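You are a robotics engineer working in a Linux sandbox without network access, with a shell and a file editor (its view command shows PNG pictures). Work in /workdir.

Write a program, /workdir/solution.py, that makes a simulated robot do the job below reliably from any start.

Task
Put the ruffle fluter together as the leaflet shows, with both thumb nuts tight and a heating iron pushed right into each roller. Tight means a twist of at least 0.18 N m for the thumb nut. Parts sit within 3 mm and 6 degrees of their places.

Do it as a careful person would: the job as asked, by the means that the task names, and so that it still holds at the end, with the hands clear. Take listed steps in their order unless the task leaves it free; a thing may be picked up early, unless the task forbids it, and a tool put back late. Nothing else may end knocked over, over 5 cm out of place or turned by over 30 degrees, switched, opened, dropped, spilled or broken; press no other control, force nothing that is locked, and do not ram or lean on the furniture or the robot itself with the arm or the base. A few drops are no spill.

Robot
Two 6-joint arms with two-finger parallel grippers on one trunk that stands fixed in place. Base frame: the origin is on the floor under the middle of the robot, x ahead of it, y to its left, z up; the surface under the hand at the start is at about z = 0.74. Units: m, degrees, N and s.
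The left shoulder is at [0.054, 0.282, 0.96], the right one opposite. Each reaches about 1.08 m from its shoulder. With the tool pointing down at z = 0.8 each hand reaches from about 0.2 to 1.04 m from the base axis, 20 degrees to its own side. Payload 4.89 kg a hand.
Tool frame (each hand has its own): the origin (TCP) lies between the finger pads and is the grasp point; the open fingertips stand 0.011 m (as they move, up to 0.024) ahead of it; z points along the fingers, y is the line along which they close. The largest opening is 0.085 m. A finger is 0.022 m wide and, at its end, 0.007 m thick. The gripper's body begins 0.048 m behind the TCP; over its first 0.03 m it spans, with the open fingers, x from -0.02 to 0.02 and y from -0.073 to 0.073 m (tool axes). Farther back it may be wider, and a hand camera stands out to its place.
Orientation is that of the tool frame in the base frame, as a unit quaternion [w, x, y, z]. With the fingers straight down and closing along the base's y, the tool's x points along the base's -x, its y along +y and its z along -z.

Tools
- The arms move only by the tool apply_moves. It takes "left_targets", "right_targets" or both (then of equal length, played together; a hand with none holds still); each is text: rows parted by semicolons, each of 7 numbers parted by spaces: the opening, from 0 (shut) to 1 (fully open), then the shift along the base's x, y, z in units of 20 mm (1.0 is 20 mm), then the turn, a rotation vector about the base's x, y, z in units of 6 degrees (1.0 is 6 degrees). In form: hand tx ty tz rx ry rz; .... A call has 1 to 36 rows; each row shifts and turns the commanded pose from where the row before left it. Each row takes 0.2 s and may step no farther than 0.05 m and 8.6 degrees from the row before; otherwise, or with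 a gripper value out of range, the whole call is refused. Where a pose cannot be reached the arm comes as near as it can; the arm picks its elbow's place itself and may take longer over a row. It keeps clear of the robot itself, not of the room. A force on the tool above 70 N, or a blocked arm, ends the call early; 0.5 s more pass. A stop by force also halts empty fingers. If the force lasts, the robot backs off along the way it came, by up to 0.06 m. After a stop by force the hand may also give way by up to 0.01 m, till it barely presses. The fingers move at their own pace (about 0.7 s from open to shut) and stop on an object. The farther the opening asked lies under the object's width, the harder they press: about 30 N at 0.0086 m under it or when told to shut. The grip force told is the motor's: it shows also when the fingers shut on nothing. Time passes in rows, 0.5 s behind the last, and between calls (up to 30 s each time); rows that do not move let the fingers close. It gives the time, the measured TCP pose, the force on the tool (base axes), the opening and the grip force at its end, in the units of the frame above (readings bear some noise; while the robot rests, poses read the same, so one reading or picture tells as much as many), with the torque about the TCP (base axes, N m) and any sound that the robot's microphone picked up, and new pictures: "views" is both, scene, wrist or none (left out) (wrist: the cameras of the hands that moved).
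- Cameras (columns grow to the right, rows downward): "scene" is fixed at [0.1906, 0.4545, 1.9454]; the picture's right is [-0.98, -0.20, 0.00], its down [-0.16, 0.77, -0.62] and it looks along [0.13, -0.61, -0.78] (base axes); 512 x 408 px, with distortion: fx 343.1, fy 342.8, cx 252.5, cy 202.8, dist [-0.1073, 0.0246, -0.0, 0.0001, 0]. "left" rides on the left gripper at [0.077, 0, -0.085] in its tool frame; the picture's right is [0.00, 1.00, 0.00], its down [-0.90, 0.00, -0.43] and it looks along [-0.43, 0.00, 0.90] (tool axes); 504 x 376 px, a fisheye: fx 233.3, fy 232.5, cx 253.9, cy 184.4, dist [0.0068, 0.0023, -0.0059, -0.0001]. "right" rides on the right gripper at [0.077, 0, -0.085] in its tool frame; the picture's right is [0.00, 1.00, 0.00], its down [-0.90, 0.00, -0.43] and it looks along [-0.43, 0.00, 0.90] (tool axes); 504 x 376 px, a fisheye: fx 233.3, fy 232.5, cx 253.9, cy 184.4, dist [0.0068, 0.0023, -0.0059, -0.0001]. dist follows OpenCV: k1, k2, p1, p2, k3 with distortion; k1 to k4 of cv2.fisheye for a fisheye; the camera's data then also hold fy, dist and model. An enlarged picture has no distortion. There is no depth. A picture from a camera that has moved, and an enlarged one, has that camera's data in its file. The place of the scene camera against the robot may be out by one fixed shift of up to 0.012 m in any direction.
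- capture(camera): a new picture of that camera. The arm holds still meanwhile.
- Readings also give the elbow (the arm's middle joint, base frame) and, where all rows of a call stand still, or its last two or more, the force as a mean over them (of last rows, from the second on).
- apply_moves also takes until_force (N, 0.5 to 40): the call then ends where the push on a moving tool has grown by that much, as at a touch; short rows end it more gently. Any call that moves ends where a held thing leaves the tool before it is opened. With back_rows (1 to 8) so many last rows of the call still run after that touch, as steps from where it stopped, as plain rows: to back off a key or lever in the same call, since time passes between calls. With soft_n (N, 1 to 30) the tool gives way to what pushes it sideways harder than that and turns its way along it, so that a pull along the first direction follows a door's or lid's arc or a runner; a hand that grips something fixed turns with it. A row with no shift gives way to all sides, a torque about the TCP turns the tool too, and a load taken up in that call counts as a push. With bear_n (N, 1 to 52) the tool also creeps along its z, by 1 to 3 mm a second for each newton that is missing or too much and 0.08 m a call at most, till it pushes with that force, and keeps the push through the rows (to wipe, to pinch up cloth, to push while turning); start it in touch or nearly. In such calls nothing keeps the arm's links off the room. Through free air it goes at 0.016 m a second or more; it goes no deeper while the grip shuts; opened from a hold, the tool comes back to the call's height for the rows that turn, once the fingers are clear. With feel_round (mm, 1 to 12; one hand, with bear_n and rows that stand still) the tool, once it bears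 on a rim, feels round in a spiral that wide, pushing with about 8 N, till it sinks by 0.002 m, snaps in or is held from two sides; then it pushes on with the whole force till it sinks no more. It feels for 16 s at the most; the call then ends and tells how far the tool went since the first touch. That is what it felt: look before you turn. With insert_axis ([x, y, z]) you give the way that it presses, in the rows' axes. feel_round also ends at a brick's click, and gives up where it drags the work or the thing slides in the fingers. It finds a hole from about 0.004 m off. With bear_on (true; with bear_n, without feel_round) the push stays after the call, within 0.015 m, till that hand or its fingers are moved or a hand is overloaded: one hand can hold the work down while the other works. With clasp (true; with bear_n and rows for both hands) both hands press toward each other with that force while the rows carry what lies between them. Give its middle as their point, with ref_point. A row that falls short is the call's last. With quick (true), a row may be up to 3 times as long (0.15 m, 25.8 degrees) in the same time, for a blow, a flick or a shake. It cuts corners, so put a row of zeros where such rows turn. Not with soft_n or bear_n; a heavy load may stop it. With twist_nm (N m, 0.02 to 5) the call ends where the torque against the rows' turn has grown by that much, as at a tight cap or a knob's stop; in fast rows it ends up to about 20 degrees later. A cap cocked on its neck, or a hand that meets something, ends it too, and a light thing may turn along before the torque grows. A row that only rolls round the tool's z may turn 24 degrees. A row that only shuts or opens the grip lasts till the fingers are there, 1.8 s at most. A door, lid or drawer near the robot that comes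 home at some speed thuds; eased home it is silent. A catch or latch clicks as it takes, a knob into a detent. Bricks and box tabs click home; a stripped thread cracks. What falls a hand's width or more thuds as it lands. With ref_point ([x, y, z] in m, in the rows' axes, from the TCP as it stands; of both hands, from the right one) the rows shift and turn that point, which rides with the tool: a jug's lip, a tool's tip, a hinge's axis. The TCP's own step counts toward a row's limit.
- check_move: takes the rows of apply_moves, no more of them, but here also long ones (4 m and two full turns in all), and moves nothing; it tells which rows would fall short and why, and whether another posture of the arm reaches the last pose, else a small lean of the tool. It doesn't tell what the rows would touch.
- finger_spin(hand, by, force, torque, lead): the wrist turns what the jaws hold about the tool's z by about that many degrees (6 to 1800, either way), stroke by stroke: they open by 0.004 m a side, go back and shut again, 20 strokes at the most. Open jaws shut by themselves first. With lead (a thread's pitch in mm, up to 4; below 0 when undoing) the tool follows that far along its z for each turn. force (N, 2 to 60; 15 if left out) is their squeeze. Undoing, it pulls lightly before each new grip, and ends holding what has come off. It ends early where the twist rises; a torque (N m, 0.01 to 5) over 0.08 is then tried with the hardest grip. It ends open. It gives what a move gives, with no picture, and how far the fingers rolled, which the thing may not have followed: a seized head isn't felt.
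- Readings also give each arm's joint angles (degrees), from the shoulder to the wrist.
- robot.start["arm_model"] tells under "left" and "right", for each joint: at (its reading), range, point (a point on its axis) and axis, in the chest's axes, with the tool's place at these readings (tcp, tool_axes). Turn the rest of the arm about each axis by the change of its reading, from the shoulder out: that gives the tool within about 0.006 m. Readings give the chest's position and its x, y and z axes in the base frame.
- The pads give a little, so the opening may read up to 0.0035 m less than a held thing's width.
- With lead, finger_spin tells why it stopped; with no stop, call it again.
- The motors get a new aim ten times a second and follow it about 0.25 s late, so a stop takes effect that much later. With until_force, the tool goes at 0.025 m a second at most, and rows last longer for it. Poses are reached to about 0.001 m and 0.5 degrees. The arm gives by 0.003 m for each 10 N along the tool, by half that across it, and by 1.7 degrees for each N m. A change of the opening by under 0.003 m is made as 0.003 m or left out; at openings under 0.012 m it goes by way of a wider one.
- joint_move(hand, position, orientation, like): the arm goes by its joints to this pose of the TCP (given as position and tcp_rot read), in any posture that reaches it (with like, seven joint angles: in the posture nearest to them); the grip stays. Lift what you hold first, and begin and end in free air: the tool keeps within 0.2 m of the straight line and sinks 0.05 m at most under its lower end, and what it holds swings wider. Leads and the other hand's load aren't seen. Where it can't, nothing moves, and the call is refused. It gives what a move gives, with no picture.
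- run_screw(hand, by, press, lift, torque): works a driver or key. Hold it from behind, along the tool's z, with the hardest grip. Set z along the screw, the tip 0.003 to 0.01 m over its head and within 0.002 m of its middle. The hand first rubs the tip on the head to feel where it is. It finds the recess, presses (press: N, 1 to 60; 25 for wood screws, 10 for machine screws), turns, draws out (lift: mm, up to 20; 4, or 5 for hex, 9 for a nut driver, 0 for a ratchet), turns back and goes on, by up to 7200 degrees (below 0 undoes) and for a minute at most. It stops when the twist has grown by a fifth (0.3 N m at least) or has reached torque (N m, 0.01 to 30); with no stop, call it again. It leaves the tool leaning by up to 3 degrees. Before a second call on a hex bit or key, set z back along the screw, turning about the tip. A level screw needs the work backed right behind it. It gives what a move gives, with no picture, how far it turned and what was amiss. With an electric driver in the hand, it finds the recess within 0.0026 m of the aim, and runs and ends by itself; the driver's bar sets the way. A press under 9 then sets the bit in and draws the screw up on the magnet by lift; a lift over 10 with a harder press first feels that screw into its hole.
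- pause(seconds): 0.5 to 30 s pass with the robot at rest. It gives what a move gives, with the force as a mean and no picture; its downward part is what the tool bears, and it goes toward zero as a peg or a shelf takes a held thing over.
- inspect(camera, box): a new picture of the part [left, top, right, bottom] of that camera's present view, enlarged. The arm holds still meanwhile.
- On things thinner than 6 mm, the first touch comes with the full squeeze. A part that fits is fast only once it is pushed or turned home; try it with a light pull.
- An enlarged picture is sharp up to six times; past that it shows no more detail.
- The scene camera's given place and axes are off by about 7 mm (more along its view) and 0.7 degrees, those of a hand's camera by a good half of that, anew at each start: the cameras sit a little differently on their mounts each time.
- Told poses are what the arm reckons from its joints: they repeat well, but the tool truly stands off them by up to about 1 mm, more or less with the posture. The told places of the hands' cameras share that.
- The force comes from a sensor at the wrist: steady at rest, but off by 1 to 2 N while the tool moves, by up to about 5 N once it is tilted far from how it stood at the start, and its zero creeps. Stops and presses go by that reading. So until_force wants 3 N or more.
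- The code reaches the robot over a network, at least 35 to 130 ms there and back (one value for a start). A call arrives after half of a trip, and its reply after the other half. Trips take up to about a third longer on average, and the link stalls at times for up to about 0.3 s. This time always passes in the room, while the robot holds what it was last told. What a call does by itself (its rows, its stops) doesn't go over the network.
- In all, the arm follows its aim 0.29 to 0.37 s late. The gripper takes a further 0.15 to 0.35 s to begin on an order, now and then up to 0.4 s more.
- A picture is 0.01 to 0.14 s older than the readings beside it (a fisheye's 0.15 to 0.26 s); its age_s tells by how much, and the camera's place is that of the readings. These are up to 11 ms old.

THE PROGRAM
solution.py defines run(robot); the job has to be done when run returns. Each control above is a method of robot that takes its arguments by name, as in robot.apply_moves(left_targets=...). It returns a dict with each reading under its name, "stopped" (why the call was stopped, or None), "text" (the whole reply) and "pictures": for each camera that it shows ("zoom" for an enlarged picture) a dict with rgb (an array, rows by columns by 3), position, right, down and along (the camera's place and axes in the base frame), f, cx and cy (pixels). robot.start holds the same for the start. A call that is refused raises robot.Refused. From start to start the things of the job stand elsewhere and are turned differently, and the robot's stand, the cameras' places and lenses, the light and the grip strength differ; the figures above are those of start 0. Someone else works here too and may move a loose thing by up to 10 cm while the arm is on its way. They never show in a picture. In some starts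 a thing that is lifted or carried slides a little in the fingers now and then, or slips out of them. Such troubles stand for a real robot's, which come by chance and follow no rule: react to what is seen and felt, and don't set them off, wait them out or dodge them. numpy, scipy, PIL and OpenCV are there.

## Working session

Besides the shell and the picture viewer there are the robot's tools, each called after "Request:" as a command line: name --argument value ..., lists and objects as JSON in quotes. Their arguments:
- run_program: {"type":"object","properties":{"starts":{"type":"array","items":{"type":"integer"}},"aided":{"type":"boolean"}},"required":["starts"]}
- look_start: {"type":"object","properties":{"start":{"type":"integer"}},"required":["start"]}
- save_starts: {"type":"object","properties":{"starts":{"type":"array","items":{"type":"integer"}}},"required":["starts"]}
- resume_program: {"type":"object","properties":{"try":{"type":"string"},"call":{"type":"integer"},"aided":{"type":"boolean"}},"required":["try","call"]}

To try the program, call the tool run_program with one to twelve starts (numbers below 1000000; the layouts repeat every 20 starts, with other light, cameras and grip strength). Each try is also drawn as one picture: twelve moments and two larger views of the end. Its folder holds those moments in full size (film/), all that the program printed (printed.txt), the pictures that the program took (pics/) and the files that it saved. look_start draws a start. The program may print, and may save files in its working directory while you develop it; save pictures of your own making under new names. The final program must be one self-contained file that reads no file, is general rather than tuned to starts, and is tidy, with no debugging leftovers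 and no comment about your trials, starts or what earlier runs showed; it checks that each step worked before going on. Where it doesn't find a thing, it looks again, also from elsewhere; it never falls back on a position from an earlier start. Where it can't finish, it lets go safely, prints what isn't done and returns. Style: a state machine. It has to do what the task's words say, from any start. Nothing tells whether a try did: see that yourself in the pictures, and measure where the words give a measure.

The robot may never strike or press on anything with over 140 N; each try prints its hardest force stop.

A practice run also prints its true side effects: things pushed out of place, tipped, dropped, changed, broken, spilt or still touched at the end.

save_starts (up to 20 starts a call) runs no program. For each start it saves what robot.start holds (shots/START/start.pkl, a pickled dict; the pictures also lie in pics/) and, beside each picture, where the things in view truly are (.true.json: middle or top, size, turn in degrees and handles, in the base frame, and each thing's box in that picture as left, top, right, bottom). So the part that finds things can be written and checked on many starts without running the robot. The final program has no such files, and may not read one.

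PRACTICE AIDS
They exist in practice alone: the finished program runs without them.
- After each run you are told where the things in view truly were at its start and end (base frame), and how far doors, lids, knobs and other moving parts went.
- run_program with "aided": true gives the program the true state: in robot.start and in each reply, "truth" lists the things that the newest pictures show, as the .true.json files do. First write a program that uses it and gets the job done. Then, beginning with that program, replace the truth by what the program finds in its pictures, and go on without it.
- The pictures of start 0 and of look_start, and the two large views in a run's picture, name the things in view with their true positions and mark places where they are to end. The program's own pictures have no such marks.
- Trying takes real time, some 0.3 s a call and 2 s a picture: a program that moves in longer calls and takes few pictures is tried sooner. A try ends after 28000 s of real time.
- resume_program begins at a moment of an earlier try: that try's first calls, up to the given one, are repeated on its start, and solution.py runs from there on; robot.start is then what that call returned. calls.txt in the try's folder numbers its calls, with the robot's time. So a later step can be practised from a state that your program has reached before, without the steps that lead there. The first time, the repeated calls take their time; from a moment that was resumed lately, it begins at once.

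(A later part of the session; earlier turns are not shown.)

```bash
cd /workdir; cat src/a_geom.py src/b_shape.py src/c_parts.py src/cc_kinds.py
```

```text
import enum
import functools
import itertools
from dataclasses import dataclass, field, replace

import cv2
import numpy as np
from scipy.ndimage import distance_transform_edt
from scipy.spatial import ConvexHull
from scipy.spatial.transform import Rotation

MM = 1e-3
X, Y, Z = np.eye(3)


class Trouble(Exception):
    """A step did not go as meant; the job takes stock and tries again."""


# ---------------------------------------------------------------- poses (4 x 4 matrices, metres)

def unit(v):
    v = np.asarray(v, float)
    return v / np.maximum(np.linalg.norm(v, axis=-1, keepdims=True), 1e-12)


def make_pose(axes=np.eye(3), place=(0, 0, 0)):
    pose = np.eye(4)
    pose[:3, :3], pose[:3, 3] = axes, place
    return pose


def shift(x=0.0, y=0.0, z=0.0):
    return make_pose(place=(x, y, z))


def turn(axis, degrees):
    return make_pose(Rotation.from_rotvec(np.radians(degrees) * unit(axis)).as_matrix())


def twist(v):
    """The pose for a shift v[:3] and a rotation vector v[3:]."""
    return make_pose(cv2.Rodrigues(np.array(v[3:6], float))[0], v[:3])


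def untwist(pose):
    return np.r_[pose[:3, 3], Rotation.from_matrix(pose[:3, :3]).as_rotvec()]


def inverse(pose):
    return make_pose(pose[:3, :3].T, -pose[:3, :3].T @ pose[:3, 3])


def carry(pose, points):
    return np.asarray(points) @ pose[:3, :3].T + pose[:3, 3]


def moved(pose, by):
    return shift(*by) @ pose


def swung(pose, centre, axis, degrees):
    return shift(*centre) @ turn(axis, degrees) @ moved(pose, -centre)


def at_height(pose, z):
    return moved(pose, (0, 0, z - pose[2, 3]))


def squared_up(axes):
    u, _, vt = np.linalg.svd(axes)
    return u @ vt


def gap(a, b):
    """Distance (m) and angle (degrees) between two poses."""
    v = untwist(inverse(a) @ b)
    return np.linalg.norm(v[:3]), np.degrees(np.linalg.norm(v[3:]))


def angle_between(a, b):
    return np.degrees(np.arccos(np.clip(unit(a) @ unit(b), -1, 1)))


def heading(v):
    return np.degrees(np.arctan2(v[1], v[0]))


def between(a, b, share):
    """The pose that lies that share of the straight way from a to b."""
    spin = Rotation.from_matrix(b[:3, :3] @ a[:3, :3].T).as_rotvec()
    return make_pose(Rotation.from_rotvec(spin * share).as_matrix() @ a[:3, :3],
                     a[:3, 3] + share * (b[:3, 3] - a[:3, 3]))


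# ---------------------------------------------------------------- shapes

class Shape:
    """A rigid thing: convex solids, which hide and obstruct, and the edges that pictures show.

    It is built from figures in millimetres and answers in metres."""

    def __init__(self, spacing, stretch=1.0):
        self.spacing, self.scale = spacing, stretch * MM
        self.solids, self.corners, self.ribs, self.rods = [], [], [], []
        self.points, self.tangents, self.lines = [], [], []

    def solid(self, corners):
        corners = np.array(corners, float) * self.scale
        planes = np.unique(np.round(ConvexHull(corners).equations, 7), axis=0)
        self.solids.append(planes)
        self.corners.append(corners)
        touching = np.abs(corners @ planes[:, :3].T + planes[:, 3]) < 1e-6
        for i, j in itertools.combinations(range(len(corners)), 2):
            if (touching[i] & touching[j]).sum() > 1:
                count = 2 + int(np.linalg.norm(corners[i] - corners[j]) / (5 * MM))
                self.ribs += list(np.linspace(corners[i], corners[j], count))

    def block(self, xs, ys, zs):
        self.solid(list(itertools.product(xs, ys, zs)))

    def edge(self, a, b, line=False):
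        """A straight edge, or a thin painted line."""
        a, b = np.array(a, float), np.array(b, float)
        n = max(1, int(np.linalg.norm(b - a) / self.spacing + 0.37))
        self.points += list((a + np.outer((np.arange(n) + 0.5) / n, b - a)) * self.scale)
        self.tangents += [unit(b - a)] * n
        self.lines += [line] * n

    def path(self, points, closed=False, line=False):
        points = list(points) + [points[0]] * closed
            self.edge(a, b, line)

    def arc(self, centre, u, v, radius, degrees=360):
        n = max(degrees // 30, int(radius * np.radians(degrees) / self.spacing + 0.37))
        for a in np.radians((np.arange(n) + 0.5) / n * degrees):
            self.points.append((centre + radius * (np.cos(a) * u + np.sin(a) * v)) * self.scale)
            self.tangents.append(np.cos(a) * v - np.sin(a) * u)
            self.lines.append(False)

    def box(self, xs, ys, zs):
        self.block(xs, ys, zs)
        ring = [(xs[0], ys[0]), (xs[1], ys[0]), (xs[1], ys[1]), (xs[0], ys[1])]
        for z in zs:
            self.path([(*p, z) for p in ring], closed=True)
        for p in ring:
            self.edge((*p, zs[0]), (*p, zs[1]))

    def rod(self, a, b, radius, end_radius=None, rims=(True, True)):
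        """A cylinder or cone from a to b."""
        a, b = np.array(a, float), np.array(b, float)
        radii = radius, end_radius or radius
        u = unit(np.cross(b - a, Y))
        v = np.cross(unit(b - a), u)
        ring = [np.cos(t) * u + np.sin(t) * v for t in np.arange(12) * np.pi / 6]
        self.solid([c + r * d for c, r in zip((a, b), radii) for d in ring])
        share = np.arange(0.5, max(1, int(np.linalg.norm(b - a) / self.spacing + 0.37)))
        share /= len(share)
        self.rods += [np.r_[(a + s * (b - a)) * MM, unit(b - a), np.interp(s, (0, 1), radii) * MM]
                      for s in share]
        for centre, r, shown in zip((a, b), radii, rims):
            if shown:
                self.arc(centre, u, v, r)

    def finish(self):
        faces = np.arange(max(map(len, self.solids)))
        self.solids = np.array([planes[faces % len(planes)] for planes in self.solids])
        self.bounds = np.array([(c.min(0), c.max(0)) for c in self.corners])
        self.ribs = np.unique(np.round(self.ribs, 6), axis=0)
        self.points, self.tangents = np.array(self.points), np.array(self.tangents)
        self.lines, self.rods = np.array(self.lines), np.reshape(self.rods, (-1, 7))
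        self.hull = np.vstack(self.corners)
        self.middle = (self.hull.min(0) + self.hull.max(0)) / 2
        self.size = np.ptp(self.hull, axis=0)
        self.radius = np.linalg.norm(self.hull - self.middle, axis=1).max()
        return self

    def hides(self, points, eye, skin=0.25 * MM):
        """Which points lie behind a solid for an eye at that place."""
        normals, offsets = self.solids[..., :3], self.solids[..., 3] + skin
        outside = np.tensordot(points, normals, (1, 2)) + offsets
        rate = (normals @ eye + offsets) - outside
        rate[np.abs(rate) < 1e-12] = 1e-12
        crossing = -outside / rate
        enter = np.where(rate < 0, crossing, 0).max(2)
        leave = np.where(rate > 0, crossing, 1).min(2)
        return (enter < leave).any(1)

    def distance(self, points, most):
        """A lower bound of the points' least distance from the solids, negative inside."""
        points = points[(np.abs(points - self.middle) < self.size / 2 + most).all(1)]
        near = ((points[:, None] > self.bounds[:, 0] - most) & (points[:, None] < self.bounds[:, 1] + most)).all(2)
        which, solid = np.nonzero(near)
        heights = np.einsum("nfk,nk->nf", self.solids[solid, :, :3], points[which]) + self.solids[solid, :, 3]
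        return heights.max(1).min(initial=most)

    def outline(self, eye):
        """The edge points, their directions and their kind, as an eye at that place sees them."""
        centres, axes, radii = self.rods[:, :3], self.rods[:, 3:6], self.rods[:, 6:]
        side = unit(np.cross(axes, eye - centres)) * radii
        points = np.vstack([self.points, centres + side, centres - side])
        tangents = np.vstack([self.tangents, axes, axes])
        lines = np.r_[self.lines, np.zeros(2 * len(axes), bool)]
        across = np.linalg.norm(np.cross(tangents, unit(points - eye)), axis=1) > 0.2
        seen = across & ~self.hides(points, eye)
        return points[seen], tangents[seen], lines[seen]


def separation(shape, pose, other, other_pose, most):
    """The distance between two shapes, if it is under `most`."""
    into = inverse(other_pose) @ pose
    if np.linalg.norm(carry(into, shape.middle) - other.middle) > shape.radius + other.radius + most:
        return most
    return min(other.distance(carry(into, shape.ribs), most),
               shape.distance(carry(inverse(into), other.ribs), most))


def hidden(points, eye, bodies):
    """Which points lie behind one of the bodies, each a shape and its pose."""
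    covered = np.zeros(len(points), bool)
    for shape, pose in bodies:
        back = inverse(pose)
        local, local_eye = carry(back, points), carry(back, eye)
        off = np.linalg.norm(np.cross(unit(local - local_eye), shape.middle - local_eye), axis=1)
        near = ~covered & (off < shape.radius)
        if near.any():
            covered[near] = shape.hides(local[near], local_eye)
    return covered


# ---------------------------------------------------------------- the fluter and the gripper
# The fluter's axes: x along the rollers towards the crank, y to the rear, z up from the table.

FORK, STUD, STUD_TOP = 58, 19, 131


def frame_shape(spacing):
    shape = Shape(spacing)

    def ring(x0, x1, y0, y1, z):
        return [(x0, y0, z), (x1, y0, z), (x1, y1, z), (x0, y1, z)]

    shape.block((-85, 85), (-70, 46), (0, 11.5))
    shape.path(ring(-84.7, 84.7, -69.6, 45.6, 11.5), closed=True)
    shape.path(ring(-80, 80, -65, 41, 12), closed=True, line=True)
    for side in (-1, 1):
        x = side * FORK
        for y in (-57, 33):
            shape.arc(np.array([side * 73, y, 13.1]), X, Y, 3.7)
        shape.block((x - 6, x + 6), (-25, 25), (12, 33.8))
        shape.path(ring(x - 6, x + 6, -25, 25, 12), closed=True)
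        shape.path(ring(x - 6, x + 6, -12, 12, 33.8), closed=True)
        for rear in (-1, 1):
            foot = ring(x - 5.95, x + 5.95, rear * 12, rear * 25, 33.8)
            neck = ring(x - 5.95, x + 5.95, rear * 12, rear * 25, 104.8)
            head = ring(x - 4.05, x + 4.05, rear * 14, rear * 25, 108.8)
            shape.solid(foot + neck + head)
            shape.path(neck[3:] + neck[:3])
            shape.path(head, closed=True)
            for k in range(4):
                shape.path([foot[k] if k < 2 else (*foot[k][:2], 12), neck[k], head[k]])
        for px, py, foot, tip in ((x, STUD, 108.8, STUD_TOP - 0.2), (x, -STUD, 108.8, 117.8),
                                  (side * 20, -45, 12, 29.9)):
            shape.rod((px, py, foot), (px, py, tip - 1.2), 3, rims=(False, True))
            shape.arc(np.array([px, py, tip]), X, Y, 1.8)
    return shape.finish()


def slider_shape(height, groove_below, groove_above, stretch=1.0):
    """A block with two flanges at either end, which runs between the posts of a fork."""
    shape = Shape(1.8, stretch)
    half, slot, core, end, groove = 9.4, 6.45, 11.55, 15.95, 7.3
    shape.block((-half, half), (-core, core), (groove * groove_below, height - groove * groove_above))
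    for rear in (-1, 1):
        shape.block((-half, half), (rear * groove, rear * core), (0, height))
        for side in (-1, 1):
            shape.block((side * slot, side * half), (rear * core, rear * end), (0, height))
        corners = [(x, rear * y) for x, y in ((-half, end), (-slot, end), (-slot, core),
                                              (slot, core), (slot, end), (half, end))]
        for corner in corners:
            shape.edge((*corner, 0), (*corner, height))
        for z, grooved in ((0, groove_below), (height, groove_above)):
            inner = rear * groove * grooved
            shape.path([(*p, z) for p in [(-half, inner), *corners, (half, inner)]], closed=grooved)
    for z, grooved, inward in ((0, groove_below, Z), (height, groove_above, -Z)):
        for side in (-1, 1) if grooved else ():
            shape.arc(np.array([side * half, 0, z]), Y, inward, groove, 180)
    return shape.finish()


def roller_shape(barrel=True, crank=False):
    shape = Shape(3.2)
    if barrel:
        shape.rod((-47, 0, 0), (47, 0, 0), 14.5)
        shape.spacing = 1.6
        for side in (-1, 1):
            shape.rod((side * 47, 0, 0), (side * 72, 0, 0), 6.85, rims=(False, True))
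            shape.arc(side * 72 * X, Y, Z, 4.5)
    if crank:
        shape.spacing = 1.5
        half = [(6.5, 8.2), (8.4, 6.3), (5.7, -30.1), (3.8, -32)]
        faces = [[(x, y, z) for y, z in half] + [(x, -y, z) for y, z in half[::-1]] for x in (72, 76.7)]
        shape.solid(faces[0] + faces[1])
        for face in faces:
            shape.path(face, closed=True)
        shape.rod((76.7, 0, -27.1), (97.5, 0, -27.1), 4.1, 6.5, rims=(False, False))
        shape.rod((97.5, 0, -27.1), (107.8, 0, -27.1), 6.5, rims=(False, True))
        shape.arc(np.array([110.3, 0, -27.1]), Y, Z, 3)
    return shape.finish()


def iron_shape(with_rod=True, tip_spacing=2):
    """Its origin is at the shoulder of the handle."""
    shape = Shape(2)
    shape.rod((-23.2, 0, 0), (0, 0, 0), 6.9)
    shape.arc(-25.2 * X, Y, Z, 4.9)
    if with_rod:
        shape.rod((0, 0, 0), (100, 0, 0), 4, rims=(False, False))
        shape.spacing = tip_spacing
        shape.arc(100 * X, Y, Z, 4)
        shape.arc(101 * X, Y, Z, 2.5)
    return shape.finish()


def yoke_shape():
    shape = Shape(2.5)
    shape.box((-69.9, 69.9), (-26.9, 26.9), (0, 6.8))
    shape.box((-24.6, 24.6), (-7, 7), (6.8, 26.3))
    for side, rear in itertools.product((-1, 1), repeat=2):
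        shape.arc(np.array([side * FORK, rear * STUD, 6.9]), X, Y, 3.7)
    return shape.finish()


def nut_shape():
    shape = Shape(1.5)
    shape.rod((0, 0, 0), (0, 0, 4.8), 7.8)
    shape.rod((0, 0, 5.5), (0, 0, 15.3), 12.7, rims=(True, False))
    shape.arc(16 * Z, X, Y, 12)
    for z in (0, 16):
        shape.arc(z * Z, X, Y, 3.2)
    return shape.finish()


def feed_shape():
    shape = Shape(2.5)
    shape.box((-35.9, 35.9), (-14.9, 14.9), (0, 47.9))
    for side in (-1, 1):
        shape.box((side * 32.1, side * 35.9), (-14.9, 14.9), (47.9, 53.7))
        for z in (0, 47.9):
            shape.arc(np.array([side * 20, 0, z]), X, Y, 3.6)
    return shape.finish()


def rack_shape():
    shape = Shape(4)
    shape.box((-50, 50), (-85, 115), (0, 7.7))
    for side in (-1, 1):
        rail = side * 25.2, side * 34.9
        shape.box(rail, (-85, 115), (7.7, 29.8))
        for middle, spread, top in ((-60, 17.7, 41), (0, 17.7, 41), (52.3, 7, 35.3), (97.5, 7, 35.3)):
            for y in (middle - spread, middle + spread):
                shape.box(rail, (y - 1.9, y + 1.9), (29.8, top))
    return shape.finish()


FULL_OPENING = 85 * MM
CAMERA = make_pose(np.array([[0, -0.9026, -0.4305], [1, 0, 0], [0, -0.4305, 0.9026]]), (0.077, 0, -0.085))


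def tip_reach(opening):
    """How far the fingertips stand ahead of the TCP."""
    return np.interp(opening / MM, (0, 18, 30, 38, 51, 62, 72, 85),
                     (24.0, 24.1, 23.4, 22.6, 20.6, 18.4, 15.6, 10.8)) * MM


@functools.lru_cache(maxsize=None)
def gripper_shape(opening_mm, as_seen=False):
    """The room that the gripper needs, or the gripper as its own camera sees it."""
    shape = Shape(5)
    half, tip = opening_mm / 2, tip_reach(opening_mm * MM) / MM
    driver = np.interp(opening_mm, (0, 42, 85), (57, 63, 64)), np.interp(opening_mm, (0, 42, 85), (-64, -76, -88))

    def link(width, *joints):
        shape.solid([(x, side * y + dy, z + dz) for y, z in joints for x in (-width, width)
                     for dy, dz in ((-6.5, 0), (0, 6.5), (6.5, 0), (0, -6.5))])

    for side in (-1, 1):
        shape.solid([(sx * x, side * y, z) for sx in (-1, 1) for y in (half, half + 7)
                     for x, z in ((8, tip), (11, tip - 3), (11, tip - 38))])
        shape.block((-8, 8), (side * (half + 7), side * (half + 14)), (tip - 45, tip - 6))
        link(19.5, (12.7, -77), (half + 9, tip - 44))
        link(14, (half + 9, tip - 44), (half + 27, tip - 51))
        link(14, (half + 27, tip - 51), driver)
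    palm = (21, -54 if as_seen else -48), (44, -82), (60, -100)
    shape.solid([(x, side * y, z) for x in (-19.5, 19.5) for side in (-1, 1) for y, z in palm])
    shape.rod((0, 0, -96), (0, 0, -290), 41)
    shape.block((-56, -29), (-18, 18), (-118, -79))
    if not as_seen:
        shape.block((64, 101), (-15, 15), (-119, -87))
    return shape.finish()


@functools.lru_cache(maxsize=None)
def joint_shape():
    """Room for a joint of the wrist."""
    shape = Shape(5)
    shape.solid([np.roll((0, a * 34, b * 55), k) for a in (-1, 1) for b in (-1, 1) for k in range(3)])
    return shape.finish()


# ---------------------------------------------------------------- the parts and their order

@dataclass
class Grip:
    """A way to hold a part: the tool's pose in the part's axes."""
    tool: np.ndarray
    width: float
    cost: float = 0.0
    shape: Shape = None    # the part as it shows in this grip, if that differs from its own shape


@dataclass(eq=False)
class Kind:
    name: str
    shape: Shape
    tints: tuple
    ups: tuple = (Z,)             # the part's directions that can point up at rest
    usual: int = 1                # so many of these are likely
    twins: tuple = (np.eye(4),)   # moves that leave the part as it was
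    grips: tuple = ()
    untinted: Shape = None        # a piece of it that shows none of its tints

    def lying(self, up, level, middle, yaw):
        """The pose of the part at rest on that level, with that direction up."""
        axis = np.cross(up, Z)
        pose = turn(Z, yaw) @ turn(axis if axis.any() else X, angle_between(up, Z)) @ shift(*-self.shape.middle)
        return moved(pose, (*middle[:2], level - carry(pose, self.shape.hull)[:, 2].min()))


def grips_across(closings, width, centre, depths, cost=0.0, shape=None):
    """Grips that close along those directions and come from all round. `depths` tell how far the
    fingertips pass the centre, the firmest first."""
    grips = []
    for closing, angle, depth in itertools.product(closings, range(0, 360, 15), depths):
        approach = carry(turn(closing, angle), Z if abs(closing[2]) < 1e-6 else np.cross(X, closing))
        place = np.multiply(centre, MM) + approach * (depth * MM - tip_reach(width * MM))
        grips.append(Grip(make_pose(np.column_stack([np.cross(closing, approach), closing, approach]), place),
                          width * MM, cost + 0.4 * (depths[0] - depth), shape))
    return grips


def all_round(axis, step=15):
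    return [turn(axis, angle) for angle in range(0, 360, step)]


def radial(axis):
    return [carry(spin, Y) for spin in all_round(axis)]


def flips(middle, axes=(X, Y, Z)):
    """No move, and half turns about those axes through the middle."""
    return [np.eye(4), *(swung(np.eye(4), middle, axis, 180) for axis in axes)]


def slider_kind(name, tint, height, below, above, give=0.0):
    """`give` tells by how much (mm) the fingers squash it."""
    shape, alike = slider_shape(height, below, above), below == above
    grips = [grip for axis, width, cost in ((X, 18.8, 0), (Y, 31.9, 1), (Z, height, 2))
             for grip in grips_across((axis, -axis), width, (0, 0, height / 2), (4.5, 2, 0, -2.5), cost,
                                      slider_shape(height, below, above, 1 - axis * give / width))]
    return Kind(name, shape, (tint,), ups=(Z, X, Y) if alike else (Z, -Z, X, Y), usual=1 if alike else 2,
                twins=flips(shape.middle, (X, Y, Z) if alike else (Z,)), grips=grips)


END_FOR_END = (np.eye(4), turn(Z, 180))
BARREL_GRIPS = [grip for x in (0, -18, 18, -35, 35)
                for grip in grips_across(radial(X), 29, (x, 0, 0), (9, 6, 3), cost=abs(x) / 2)]

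FRAME = Kind("frame", frame_shape(3), ("green",))
RACK = Kind("rack", rack_shape(), ("table",))
HALF = slider_kind("half bearing", "copper", 16, False, True)
DOUBLE = slider_kind("double bearing", "grey", 30, True, True)
BUFFER = slider_kind("rubber buffer", "red", 14, False, False, give=0.85)
CRANK_ARM = Kind("crank", roller_shape(barrel=False, crank=True), ("green", "grey", "brown"))
CRANK = Kind("crank roller", roller_shape(crank=True), ("brass",), grips=BARREL_GRIPS,
             ups=(unit(Z + 0.147 * X), unit(Y + 0.25 * Z), unit(0.25 * Z - Y)))
PLAIN = Kind("plain roller", roller_shape(), ("brass",), grips=BARREL_GRIPS,
             twins=[flip @ spin for flip in END_FOR_END for spin in all_round(X)])
YOKE = Kind("yoke", yoke_shape(), ("green", "brass"), twins=END_FOR_END,
            grips=grips_across((Y, -Y), 14, (0, 0, 16.5), (5.5, 3.5)))
NUT = Kind("thumb nut", nut_shape(), ("brass",), ups=(Z, -Z, X), twins=all_round(Z),
           grips=grips_across(radial(Z), 25.4, (0, 0, 10), (5, 3)) + grips_across((Z, -Z), 16, (0, 0, 8), (5, 2), cost=2))
FEED = Kind("feed block", feed_shape(), ("brown", "grey", "brass"), ups=(Z, Y, X, -Z), twins=END_FOR_END,
            grips=grips_across((X, -X), 71.8, (0, 0, 27), (0, -4, -8))
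            + grips_across((Y, -Y), 29.8, (0, 0, 27), (0, -4, -8), cost=1))
# An iron is best held so that the camera looks along it from behind the handle.
IRON = Kind("heating iron", iron_shape(), ("grey",), twins=all_round(X),
            untinted=iron_shape(with_rod=False),
            grips=[replace(grip, cost=grip.cost + (angle_between(grip.tool[:3, 0], -X) > 90) * 8
                           + abs(angle_between(grip.tool[:3, 2], X) - 60) / 3)
                   for grip in grips_across(radial(X), 13.9, (-14.5, 0, 0), (7, 4, 1.5), shape=iron_shape(tip_spacing=0.5))])


@dataclass(eq=False)
class Step:
    """A part and its place in the fluter's axes."""
    name: str
    kind: Kind
    place: np.ndarray
    lead_in: float            # how far before its place the part is lined up
    may_slide: float = 0.0    # how far before its place it may be let go
    way_in: np.ndarray = field(default_factory=lambda: -Z)
    screwed: bool = False
    centred: bool = False
    cost: float = 0.0         # what a move to this place leaves to be done

    def before(self, distance):
        return moved(self.place, -distance * self.way_in)

    def short_by(self, pose):
        """How far a part at that pose has yet to go."""
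        return (self.place - pose)[:3, 3] @ self.way_in

    def is_under_way(self, pose):
        """Whether a part at that pose is in its place or on the way into it."""
        distance, angle = gap(self.before(np.clip(self.short_by(pose), 0, self.lead_in - 5 * MM)), pose)
        return distance < 2.5 * MM and angle < 9

    def is_home(self, pose):
        distance, angle = gap(self.place, pose)
        return distance < 2.5 * MM and angle < 5

    def variants(self):
        return [replace(self, place=self.place @ twin) for twin in self.kind.twins]


def leaflet_steps():
    def at(x, y, z):
        return shift(x * MM, y * MM, z * MM)

    def pair(name, kind, y, z, lead_in, may_slide=0, spin=np.eye(4)):
        return [Step(f"{side} {name}", kind, at(x, y, z) @ spin, lead_in * MM, may_slide * MM, screwed=kind is NUT)
                for side, x in (("left", -FORK), ("right", FORK))]

    return [
        *pair("lower half bearing", HALF, 0, 34, 102, 34),
        Step("crank roller", CRANK, at(0, 0, 49.8), 25 * MM, centred=True),
        *pair("double bearing", DOUBLE, 0, 50, 86, 14),
        Step("plain roller", PLAIN, at(0, 0, 79.8), 25 * MM, centred=True),
        *pair("upper half bearing", HALF, 0, 96, 56, 18, turn(X, 180)),
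        *pair("rubber buffer", BUFFER, 0, 96, 40, 6),
        Step("yoke", YOKE, at(0, 0, 110), 27 * MM),
        *pair("thumb nut", NUT, STUD, 117, 32),
        Step("feed block", FEED, at(0, -45, 12), 26 * MM),
        Step("lower heating iron", IRON, at(-71.8, 0, 49.8), 108 * MM, way_in=X),
        Step("upper heating iron", IRON, at(-71.8, 0, 79.8), 108 * MM, way_in=X),
    ]
```

```bash
cd /workdir; cat src/d_view.py src/e_arm.py
```

```text
# ---------------------------------------------------------------- pictures

# Colours as (log red / green, log green / blue), counted from the colour of the table.
TINTS = {
    "table": ((0, 0), (0.04, 0.09), (-0.02, -0.07)),
    "copper": ((0.22, 0.15), (0.4, 0.3), (0.55, 0.48)),
    "red": ((0.45, -0.12), (0.65, -0.14)),
    "brass": ((-0.1, 0.2), (-0.04, 0.35), (0.02, 0.55), (0.12, 0.8)),
    "green": ((-0.3, -0.2), (-0.42, -0.22)),
    "grey": ((-0.21, -0.31), (-0.12, -0.22)),
    "brown": ((0.01, -0.19), (0.11, -0.1)),
}


@functools.lru_cache(maxsize=None)
def tint_chart():
    """The number of the nearest tint for each colour, in steps of 0.01 from -1.28 on."""
    colours = np.stack(np.meshgrid(*[np.arange(-128, 128) / 100] * 2, indexing="ij"), -1)
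    return np.argmin([np.linalg.norm(colours[:, :, None] - samples, axis=3).min(2)
                      for samples in TINTS.values()], axis=0).astype(np.uint8)


def disc(radius):
    return cv2.getStructuringElement(cv2.MORPH_ELLIPSE, (2 * int(round(radius)) + 1,) * 2)


@dataclass
class Sight:
    """What has been learnt of a camera: how it sits on its mount, how far its arm stands off the
    places that it tells, and how it shows the table."""
    mount: np.ndarray = field(default_factory=lambda: np.eye(4))
    offset: np.ndarray = field(default_factory=lambda: np.zeros(3))
    table_colour: np.ndarray = None

    def learn_colour(self, views):
        colours = np.vstack([v.colours[::6, ::6].reshape(-1, 2) for v in views])
        warm = colours[:, 1] > np.percentile(colours[:, 1], (3, 80)).mean()
        self.table_colour = np.median(colours[warm], axis=0)


class View:
    """An enlarged picture and its camera."""

    def __init__(self, picture, sight):
        axes = squared_up(np.array([picture[k] for k in ("right", "down", "along")], float).T)
        self.told, self.sight = make_pose(axes, picture["position"]), sight
        self.f, self.centre = picture["f"], np.array([picture["cx"], picture["cy"]])
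        self.rgb = np.asarray(picture["rgb"], np.float32)
        self.size = np.array(self.rgb.shape[1::-1])
        self.tone = cv2.GaussianBlur(np.log(self.rgb + 25), (0, 0), 0.7)
        self.gripper, self.hiders = None, []
        self._responses = {}

    @property
    def pose(self):
        return moved(self.told, self.sight.offset) @ self.sight.mount

    @property
    def eye(self):
        return self.pose[:3, 3]

    def pixels(self, in_camera):
        return self.centre + self.f * in_camera[..., :2] / np.maximum(in_camera[..., 2:], 1e-3)

    def project(self, points):
        return self.pixels(carry(inverse(self.pose), points))

    def on_level(self, pixels, z):
        """Where the rays through these pixels meet the level z."""
        flat = (np.asarray(pixels, float) - self.centre) / self.f
        rays = np.concatenate([flat, np.ones_like(flat[..., :1])], -1) @ self.pose[:3, :3].T
        return self.eye + rays * (z - self.eye[2]) / np.minimum(rays[..., 2:], -1e-3)

    def scale(self, point):
        """Pixels for each metre at that point."""
        return self.f / max(carry(inverse(self.pose), point)[2], 0.01)

    def inside(self, pixels, margin=3):
        return ((pixels >= margin) & (pixels < self.size - 1 - margin)).all(-1)

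    def sample(self, image, pixels):
        grid = np.asarray(pixels, np.float32).reshape(len(pixels), -1, 2)
        values = cv2.remap(image, grid, None, cv2.INTER_LINEAR, borderMode=cv2.BORDER_REPLICATE)
        return values.reshape(*np.shape(pixels)[:-1], -1)

    def edges(self, shape, pose, margin=3):
        """The shape's edge points that this picture shows: (points, pixels, normals, lines)."""
        points, tangents, lines = shape.outline(carry(inverse(pose), self.eye))
        world = carry(pose, points)
        pixels = self.project(world)
        along = unit(self.project(carry(pose, points + 0.1 * MM * tangents)) - pixels)
        keep = self.inside(pixels, margin)
        keep[keep] = ~hidden(world[keep], self.eye, self.hiders)
        return points[keep], pixels[keep], (along[:, ::-1] * (1, -1))[keep], lines[keep]

    def contours(self):
        """How clearly an edge runs through each pixel (0 to 1), and the direction across it."""
        gx, gy = (cv2.Sobel(self.tone, cv2.CV_32F, *d, scale=1 / 8) for d in ((1, 0), (0, 1)))
        xx, yy, xy = (cv2.GaussianBlur((a * b).sum(2), (0, 0), 0.8) for a, b in ((gx, gx), (gy, gy), (gx, gy)))
        strength = np.sqrt(np.hypot(xx - yy, 2 * xy))
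        return np.clip((strength - 1.5 * np.median(strength)) / 0.035, 0, 1), np.arctan2(2 * xy, xx - yy) / 2

    def responses(self, spread):
        """For each of eight directions, how clearly an edge of that direction runs near each pixel."""
        if spread not in self._responses:
            clear, direction = self.contours
            maps = [255 * clear * np.cos(direction - k * np.pi / 8) ** 12 for k in range(8)]
            self._responses[spread] = np.array([cv2.dilate(m.astype(np.uint8), disc(spread)) for m in maps])
        return self._responses[spread]

    @property
    def colours(self):
        return -np.diff(np.log(cv2.GaussianBlur(self.rgb, (0, 0), 1) + 8), axis=2)

    def tints(self):
        cells = np.clip((self.colours - self.sight.table_colour) * 100 + 128.5, 0, 255).astype(int)
        return tint_chart()[cells[..., 0], cells[..., 1]]

    def showing(self, *tints):
        return np.array([name in tints for name in TINTS], np.uint8)[self.tints]

    def silhouette(self, bodies, grown=0):
        mask = np.zeros(self.size[::-1], np.uint8)
        for shape, pose in bodies:
            for corners in shape.corners:
                local = carry(inverse(self.pose) @ pose, corners)
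                if local[:, 2].min() > 0.01:
                    cv2.fillConvexPoly(mask, cv2.convexHull(np.round(self.pixels(local)).astype(np.int32)), 1)
        return cv2.dilate(mask, disc(grown))

    def bare(self, level):
        """Where the picture shows bare table."""
        mm = MM * self.scale(self.on_level(self.size / 2, level))
        return cv2.morphologyEx(self.showing("table"), cv2.MORPH_OPEN, disc(5 * mm))

    def patches(self, tints, level, longest, known):
        """The patches of those tints, other than the known bodies, laid on a level: (middle, heading,
        length, width). A patch that is too long is cut up along its edges."""
        mm = MM * self.scale(self.on_level(self.size / 2, level))
        mask = cv2.morphologyEx(self.showing(*tints) & ~self.silhouette(known, mm), cv2.MORPH_OPEN, disc(0.7 * mm))
        mask = cv2.morphologyEx(mask, cv2.MORPH_CLOSE, disc(3 * mm))
        for _ in range(2):
            too_long = np.zeros_like(mask)
            for contour in cv2.findContours(mask, cv2.RETR_EXTERNAL, cv2.CHAIN_APPROX_SIMPLE)[0]:
                outline = self.on_level(contour[:, 0], level)[:, :2].astype(np.float32)
                middle, sides, angle = cv2.minAreaRect(outline)
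                if max(sides) > longest:
                    cv2.drawContours(too_long, [contour], 0, 1, -1)
                else:
                    yield np.array([*middle, level]), angle + 90 * (sides[1] > sides[0]), max(sides), min(sides)
            mask = cv2.morphologyEx(too_long & mask & (self.contours[0] < 0.5), cv2.MORPH_OPEN, disc(0.7 * mm))

    def stands_out(self, kind, pose):
        """How much more of a part's silhouette shows its tints than of the band round it."""
        def share(mask):
            return coloured[mask].sum() / max(mask.sum(), 1)

        mm = MM * self.scale(carry(pose, kind.shape.middle))
        coloured, unhidden = self.showing(*kind.tints), self.silhouette(self.hiders) == 0
        inner = self.silhouette([(kind.shape, pose)])
        band = cv2.dilate(inner, disc(5 * mm)) > cv2.dilate(inner, disc(1.5 * mm))
        untinted = self.silhouette([(kind.untinted, pose)] if kind.untinted else [])
        return share(inner > untinted) - share(band & unhidden) - share(untinted > 0)


def direction_bins(normals):
    return np.round(np.arctan2(normals[:, 1], normals[:, 0]) / (np.pi / 8)).astype(int) % 8


@dataclass
class Matches:
    """Edge points of a shape and the lines in a picture on which they were found."""
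    view: View
    points: np.ndarray
    normals: np.ndarray
    offsets: np.ndarray
    weights: np.ndarray

    def errors(self, pose, camera):
        pixels = self.view.pixels(carry(inverse(camera) @ pose, self.points))
        return (pixels * self.normals).sum(1) - self.offsets


def match_edges(view, shape, pose, reach):
    """Looks across each edge, up to `reach` pixels either way, for the best step in colour."""
    points, pixels, normals, lines = view.edges(shape, pose)
    if not len(points):
        return Matches(view, points, normals, np.zeros(0), np.zeros(0))
    steps = np.arange(-np.ceil(reach) - 3, np.ceil(reach) + 3.1, 0.5)
    along = normals[:, ::-1] * (1, -1)
    grid = (pixels[:, None, None] + steps[:, None, None] * normals[:, None, None]
            + np.array([-2, -1, 0, 1, 2])[:, None] * along[:, None, None])
    profile = view.sample(view.tone, grid).mean(2)
    step = np.linalg.norm(profile[:, 5:-3] - profile[:, 3:-5], axis=2)
    yellow = profile[..., 0] - profile[..., 2]
    ridge = np.maximum(yellow[:, 4:-4] - (yellow[:, :-8] + yellow[:, 8:]) / 2, 0) / 2
    strength, steps = np.where(lines[:, None], ridge, step), steps[4:-4]
    before, here, after = strength[:, :-2], strength[:, 1:-1], strength[:, 2:]
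    merit = np.sqrt(np.minimum(here, 0.12)) * np.exp(-0.5 * (steps[1:-1] / (0.7 * reach)) ** 2)
    merit = np.where((here >= before) & (here > after), merit, 0)
    rows, best = np.arange(len(points)), merit.argmax(1)
    before, here, after = before[rows, best], here[rows, best], after[rows, best]
    found = steps[1:-1][best] + 0.25 * (before - after) / np.minimum(before - 2 * here + after, -1e-6)
    weights = np.clip((here - 0.008) / 0.03, 0, 1) * (merit[rows, best] > 0)
    found = np.where(weights > 0, found, 0)
    return Matches(view, points, normals, (pixels * normals).sum(1) + found, weights)


def robust_step(errors_of, values, weights, scale, pull):
    """One Gauss-Newton step on the weighted errors; `pull` holds each value near zero."""
    errors = errors_of(values)
    jacobian = np.array([(errors_of(values + d) - errors) / 1e-6 for d in np.eye(len(values)) * 1e-6]).T
    change = np.zeros(len(values))
    for _ in range(4):
        w = weights / (1 + ((errors + jacobian @ change) / scale) ** 2) ** 2
        normal = jacobian.T @ (jacobian * w[:, None]) + np.diag(pull ** 2)
        change = -np.linalg.solve(normal, jacobian.T @ (w * errors) + pull ** 2 * values)
    return values + change


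@dataclass
class Fit:
    pose: np.ndarray
    share: float    # of the shape's visible edges, the share that the pictures bear out
    merit: float    # the edge points borne out, less those that are not


def judge(views, shape, pose):
    good = count = 0
    for view in views:
        tolerance = max(1.2, 0.3 * MM * view.scale(carry(pose, shape.middle)))
        m = match_edges(view, shape, pose, tolerance + 0.8)
        columns, rows = np.round(view.project(carry(pose, m.points))).astype(int).T
        askew = view.contours[1][rows, columns] - np.arctan2(m.normals[:, 1], m.normals[:, 0])
        good += m.weights @ ((np.abs(m.errors(pose, view.pose)) < tolerance) & (np.abs(np.sin(askew)) < 0.42))
        count += len(m.weights)
    return Fit(pose, float(good / max(count, 25)), float(2 * good - count))


def best(fits):
    return max(fits, key=lambda fit: fit.merit)


def refine(views, shape, start, leeway, reach, axes=np.eye(3), centre=None):
    """Fits the pose to the pictures. `leeway` tells how far it may shift along the axes (mm) and turn
    about them (degrees), round the centre or its middle; edges are sought up to `reach` from the start's."""
    leeway = np.r_[np.multiply(leeway[:3], MM), np.radians(leeway[3:])]
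    free = np.eye(6)[leeway > 0]
    middle = carry(start, shape.middle)
    pivot = make_pose(axes, middle if centre is None else centre)
    rest = inverse(pivot) @ start
    values = np.zeros(len(free))

    def place(trial):
        return pivot @ twist(trial @ free) @ rest

    for share in (1, 1, 0.6, 0.35, 0.2, 0.1, 0.1):
        reaches = [max(2.0, share * reach * v.scale(middle)) for v in views]
        found = [match_edges(v, shape, place(values), r) for v, r in zip(views, reaches)]

        def errors_of(trial):
            return np.concatenate([m.errors(place(trial), m.view.pose) for m in found])

        scale = np.concatenate([np.full(len(m.weights), 0.45 * r) for m, r in zip(found, reaches)])
        weights = np.concatenate([m.weights for m in found])
        values = robust_step(errors_of, values, weights, scale, 2 / (free @ leeway))
    return place(values)


def sweep(view, shape, pose, radius, spread=1):
    """Slides the shape's outline over the picture. Gives its scores and the shifts in pixels."""
    _, pixels, normals, lines = view.edges(shape, pose, margin=-radius)
    stride = 2 * spread
    offsets = np.arange(-(radius // stride), radius // stride + 1) * stride
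    shifts = np.stack(np.meshgrid(offsets, offsets), -1).reshape(-1, 2)
    every = max(1, len(pixels) // 160)
    pixels, bins = np.round(pixels[::every]).astype(int), direction_bins(normals[::every])
    if len(pixels) < 12:
        return np.zeros(len(shifts)), shifts
    width, height = view.size
    columns = np.clip(pixels[:, :1] + offsets, 0, width - 1)
    rows = np.clip(pixels[:, 1:] + offsets, 0, height - 1) + bins[:, None] * height
    scores = view.responses(spread).ravel().take(rows[:, :, None] * width + columns[:, None, :])
    return scores.mean(0).ravel() / 255, shifts


def fits_from(views, shape, starts, leeway, slide=0.0, rough=1.5 * MM, tries=3, **pivot):
    """The fits that grow from the most promising starts. Each may first be slid level by up to
    `slide`; one of them should then be right to about `rough`."""
    ranked = []
    for start in starts:
        score = 0
        for k, view in enumerate(views):
            middle = carry(start, shape.middle)
            scale = view.scale(middle)
            spread = int(np.clip(round(rough * scale / 1.5), 1, 8))
            scores, shifts = sweep(view, shape, start, int(slide * scale) * (k == 0), spread)
            score += scores.max()
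            if k == 0 and slide:
                start = moved(start, view.on_level(view.project(middle) + shifts[scores.argmax()], middle[2]) - middle)
        ranked.append((score, start))
    ranked.sort(key=lambda item: -item[0])
    return [judge(views, shape, refine(views, shape, start, leeway, 1.5 * rough, **pivot)) for _, start in ranked[:tries]]


def best_fit(*arguments, **options):
    return best(fits_from(*arguments, **options))


def calibrate(views, frame):
    """Learns from pictures of the frame how their camera sits. Gives the frame's pose."""
    shape, sight = FRAME.shape, views[0].sight
    fits = [best_fit([view], shape, [moved(frame, depth * MM * view.pose[:3, 2]) for depth in range(-20, 21, 5)],
                     (3, 3, 4, 1, 1, 1), slide=20 * MM, rough=2.5 * MM) for view in views]
    found = [match_edges(view, shape, fit.pose, 2) for view, fit in zip(views, fits) if fit.share > 0.6]
    if len(found) < 4:
        raise Trouble("the frame does not show clearly enough to measure it")

    def frame_at(values):
        return frame @ twist((*values[6:9], 0, 0, values[9]))

    def errors_of(values):
        return np.concatenate([m.errors(frame_at(values), m.view.told @ twist(values[:6])) for m in found])

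    values, weights = np.zeros(10), np.concatenate([m.weights for m in found])
    leeway = np.repeat((MM, 0.002, 5 * MM, 0.02), (3, 3, 3, 1))
    for scale in (60, 20, 6, 3, 3):
        values = robust_step(errors_of, values, weights, scale, 2 / leeway)
    sight.mount = twist(values[:6])
    return frame_at(values)
# ---------------------------------------------------------------- arms

DOWN = np.diag([-1.0, 1.0, -1.0])


def tool_axes(yaw, lean):
    """Fingers down, turned by yaw (degrees) and then leant by the rotation vector `lean`."""
    return Rotation.from_rotvec(lean).as_matrix() @ turn(Z, yaw)[:3, :3] @ DOWN


class Arm:
    """One arm with its gripper and camera."""

    LONGEST, SHORTEST, OFFSET, WRIST, HAND = 0.812, 0.2, 0.134, 0.1, 0.242

    def __init__(self, robot, side):
        self.robot, self.side = robot, side
        self.sign = 1 if side == "left" else -1
        self.base = np.add(robot.start["chest position"], robot.start["arm_model"][side]["point"][0])
        self.home = make_pose(DOWN, (0.42, self.sign * 0.58, 1.1))
        self.lens = robot.start["pictures"][side]
        self.sight = Sight()
        self.told_camera = CAMERA
        self.asked = FULL_OPENING
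        self.still = False
        self.read(robot.start)

    def read(self, reply):
        w, x, y, z = reply[self.side + "_tcp_rot"]
        self.told = make_pose(Rotation.from_quat([x, y, z, w]).as_matrix(), reply[self.side + "_position"])
        self.opening = reply[self.side + "_grip_width"]
        self.twist = reply[self.side + "_ft_torque"][2]
        return reply

    @property
    def pose(self):
        return moved(self.told, self.sight.offset)

    def linkage(self, pose):
        """The middles of the two inner wrist joints, and the roll and bend (degrees), at a tool pose."""
        outer = pose[:3, 3] - self.HAND * pose[:3, 2]
        pan = np.radians(self.bearing(outer))
        across = np.array([-np.sin(pan), np.cos(pan), 0])
        forward = unit(np.cross(pose[:3, 2], across))
        middle = outer - self.WRIST * forward
        roll = np.degrees(np.arctan2(pose[:3, 1] @ forward, -pose[:3, 0] @ forward))
        return middle, middle + self.sign * self.OFFSET * across, roll, angle_between(pose[:3, 2], across) - 90

    def slack(self, pose):
        """How far (m) the pose lies inside the arm's range; negative if outside."""
        _, inner, roll, bend = self.linkage(pose)
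        span = np.linalg.norm(inner - self.base)
        return min(self.LONGEST - span, span - self.SHORTEST, (170 - abs(roll)) * 2 * MM, (65 - abs(bend)) * 2 * MM)

    def bodies(self, pose, opening):
        """The gripper and the wrist at a tool pose."""
        return [(gripper_shape(round(min(opening, FULL_OPENING) / MM)), pose),
                *((joint_shape(), shift(*joint)) for joint in self.linkage(pose)[:2])]

    def bearing(self, place):
        """The direction (degrees) in which the arm stretches to that place."""
        out = (np.asarray(place) - self.base)[:2]
        return heading(out) + self.sign * np.degrees(np.arcsin(min(1, self.OFFSET / np.linalg.norm(out))))

    def yaw_and_lean(self, pose):
        lean = unit(np.cross(-Z, pose[:3, 2])) * np.radians(angle_between(-Z, pose[:3, 2]))
        yaw = heading(-Rotation.from_rotvec(-lean).apply(pose[:3, 0]))
        roll = self.linkage(pose)[2]
        near = self.bearing(pose[:3, 3] - self.HAND * pose[:3, 2]) - roll
        return near + (yaw - near + 180) % 360 - 180, lean

    def way(self, start, end, step):
        """Poses from start to end on a straight line, turning so that the wrist stays in its range."""
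        (yaw0, lean0), (yaw1, lean1) = self.yaw_and_lean(start), self.yaw_and_lean(end)
        degrees = abs(yaw1 - yaw0) + np.degrees(np.linalg.norm(lean1 - lean0))
        n = int(max(gap(start, end)[0] / step, degrees / 8)) + 1
        return [make_pose(tool_axes(yaw0 + s * (yaw1 - yaw0), lean0 + s * (lean1 - lean0)),
                          start[:3, 3] + s * (end[:3, 3] - start[:3, 3])) for s in np.arange(1, n + 1) / n]

    def play(self, poses, **options):
        """Runs through the poses. Gives the reason if the robot stopped on the way."""
        rows, last = [], self.pose
        for pose in poses:
            spin = Rotation.from_matrix(pose[:3, :3] @ last[:3, :3].T).as_rotvec(degrees=True)
            row = (self.asked / FULL_OPENING, *(pose[:3, 3] - last[:3, 3]) / 0.02, *spin / 6)
            rows.append(" ".join(f"{v:.5f}" for v in row))
            last = pose
        self.still = False
        for first in range(0, len(rows), 36):
            targets = {self.side + "_targets": ";".join(rows[first:first + 36])}
            stopped = self.read(self.robot.apply_moves(**targets, **options))["stopped"]
            if stopped:
                return stopped
        return None

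    def move(self, *waypoints, step=0.04, **options):
        poses, last = [], self.pose
        for waypoint in waypoints:
            poses += self.way(last, waypoint, step)
            last = waypoint
        return self.play(poses, **options)

    def go(self, *waypoints, step=0.04):
        """A move through free air."""
        stopped = self.move(*waypoints, step=step)
        if not stopped and gap(self.pose, waypoints[-1])[0] > 5 * MM:
            stopped = self.move(waypoints[-1], step=step)
        if stopped:
            raise Trouble(f"the {self.side} hand was stopped: {stopped}")
        if gap(self.pose, waypoints[-1])[0] > 8 * MM:
            raise Trouble(f"the {self.side} hand fell short of its aim")

    def feel(self, pose, force):
        """A slow move that ends at a touch. Gives the reason if it ended early."""
        return self.move(pose, step=5 * MM, until_force=force)

    def wriggle(self, way):
        """Presses along that way and feels round until the held part sinks in."""
        self.play([self.pose] * 2, bear_n=10, feel_round=2, insert_axis=[float(v) for v in way])

    def spin(self, torque, pitch):
        """Screws on what lies between the fingers, for a minute at most. Gives whether it has got stiff."""
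        reply = self.read(self.robot.finger_spin(hand=self.side, by=1800, torque=torque, lead=pitch))
        self.asked, self.still = self.opening, False
        return bool(reply["stopped"])

    def wrench(self, enough):
        """One slow clockwise stroke, in the hardest grip, on what stands between the open fingers.
        Gives the twist (N m) that it bore; the stroke ends early where that is enough."""
        self.rest()
        opening, twists, most = self.asked, [self.twist], 0
        self.set_opening(0)
        while most < enough and len(twists) <= 10:
            self.play([swung(self.pose, self.pose[:3, 3], Z, -6)])
            twists.append(self.twist)
            most = max(most, np.mean(twists[-2:]) - twists[0])
        self.set_opening(opening)
        return most

    def trim(self, pose, within=0.4 * MM):
        """Goes to a pose close by and takes out the small error that the joints' friction leaves."""
        for _ in range(4):
            distance, angle = gap(self.pose, pose)
            if distance < within and angle < 0.3:
                return
            self.go(pose, step=0.01)

    def set_opening(self, opening):
        self.asked = float(np.clip(opening, 0, FULL_OPENING))
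        self.play([self.pose] * 3)

    def rest(self):
        if not self.still:
            self.read(self.robot.pause(seconds=0.6))
            self.still = True

    def camera(self, pose):
        return pose @ self.told_camera @ self.sight.mount

    def look(self, points, margin):
        """An enlarged picture of the points and of what lies within that margin of them."""
        self.rest()
        local = carry(inverse(self.camera(self.pose)), np.reshape(points, (-1, 3)))
        rays = np.arccos(unit(local)[:, 2:]) * unit(local[:, :2])
        spread = np.arctan(margin / np.linalg.norm(local, axis=1, keepdims=True))
        low, high = self.lens["f"] * (rays - spread).min(0), self.lens["f"] * (rays + spread).max(0)
        centre, half = (self.lens["cx"], self.lens["cy"]) + (low + high) / 2, max(42, (high - low).max() / 2)
        size = np.array(self.lens["rgb"].shape[1::-1])
        centre = np.clip(centre, 40, size - 40)
        box = np.r_[np.maximum(centre - half, 0), np.minimum(centre + half, size)]
        reply = self.robot.inspect(camera=self.side, box=[int(round(v)) for v in box])
        view = View(reply["pictures"]["zoom"], self.sight)
        self.told_camera = make_pose(CAMERA[:3, :3], carry(inverse(self.told), view.told[:3, 3]))
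        view.gripper = gripper_shape(round(self.opening / MM), True), self.pose
        return view

    def viewpoint(self, point, distance, slant, azimuth=0):
        """The tool pose from which the camera sees the point from that distance, clear of the fingers,
        on a ray that leaves the vertical by `slant`, towards `azimuth` off the arm's own bearing."""
        facing = turn(Z, self.bearing(point) + azimuth)
        axes = (facing @ turn(Y, 9.5 - slant))[:3, :3] @ DOWN
        return make_pose(axes, point - distance * carry(facing @ turn(Y, -slant), -Z) - axes @ CAMERA[:3, 3])
```

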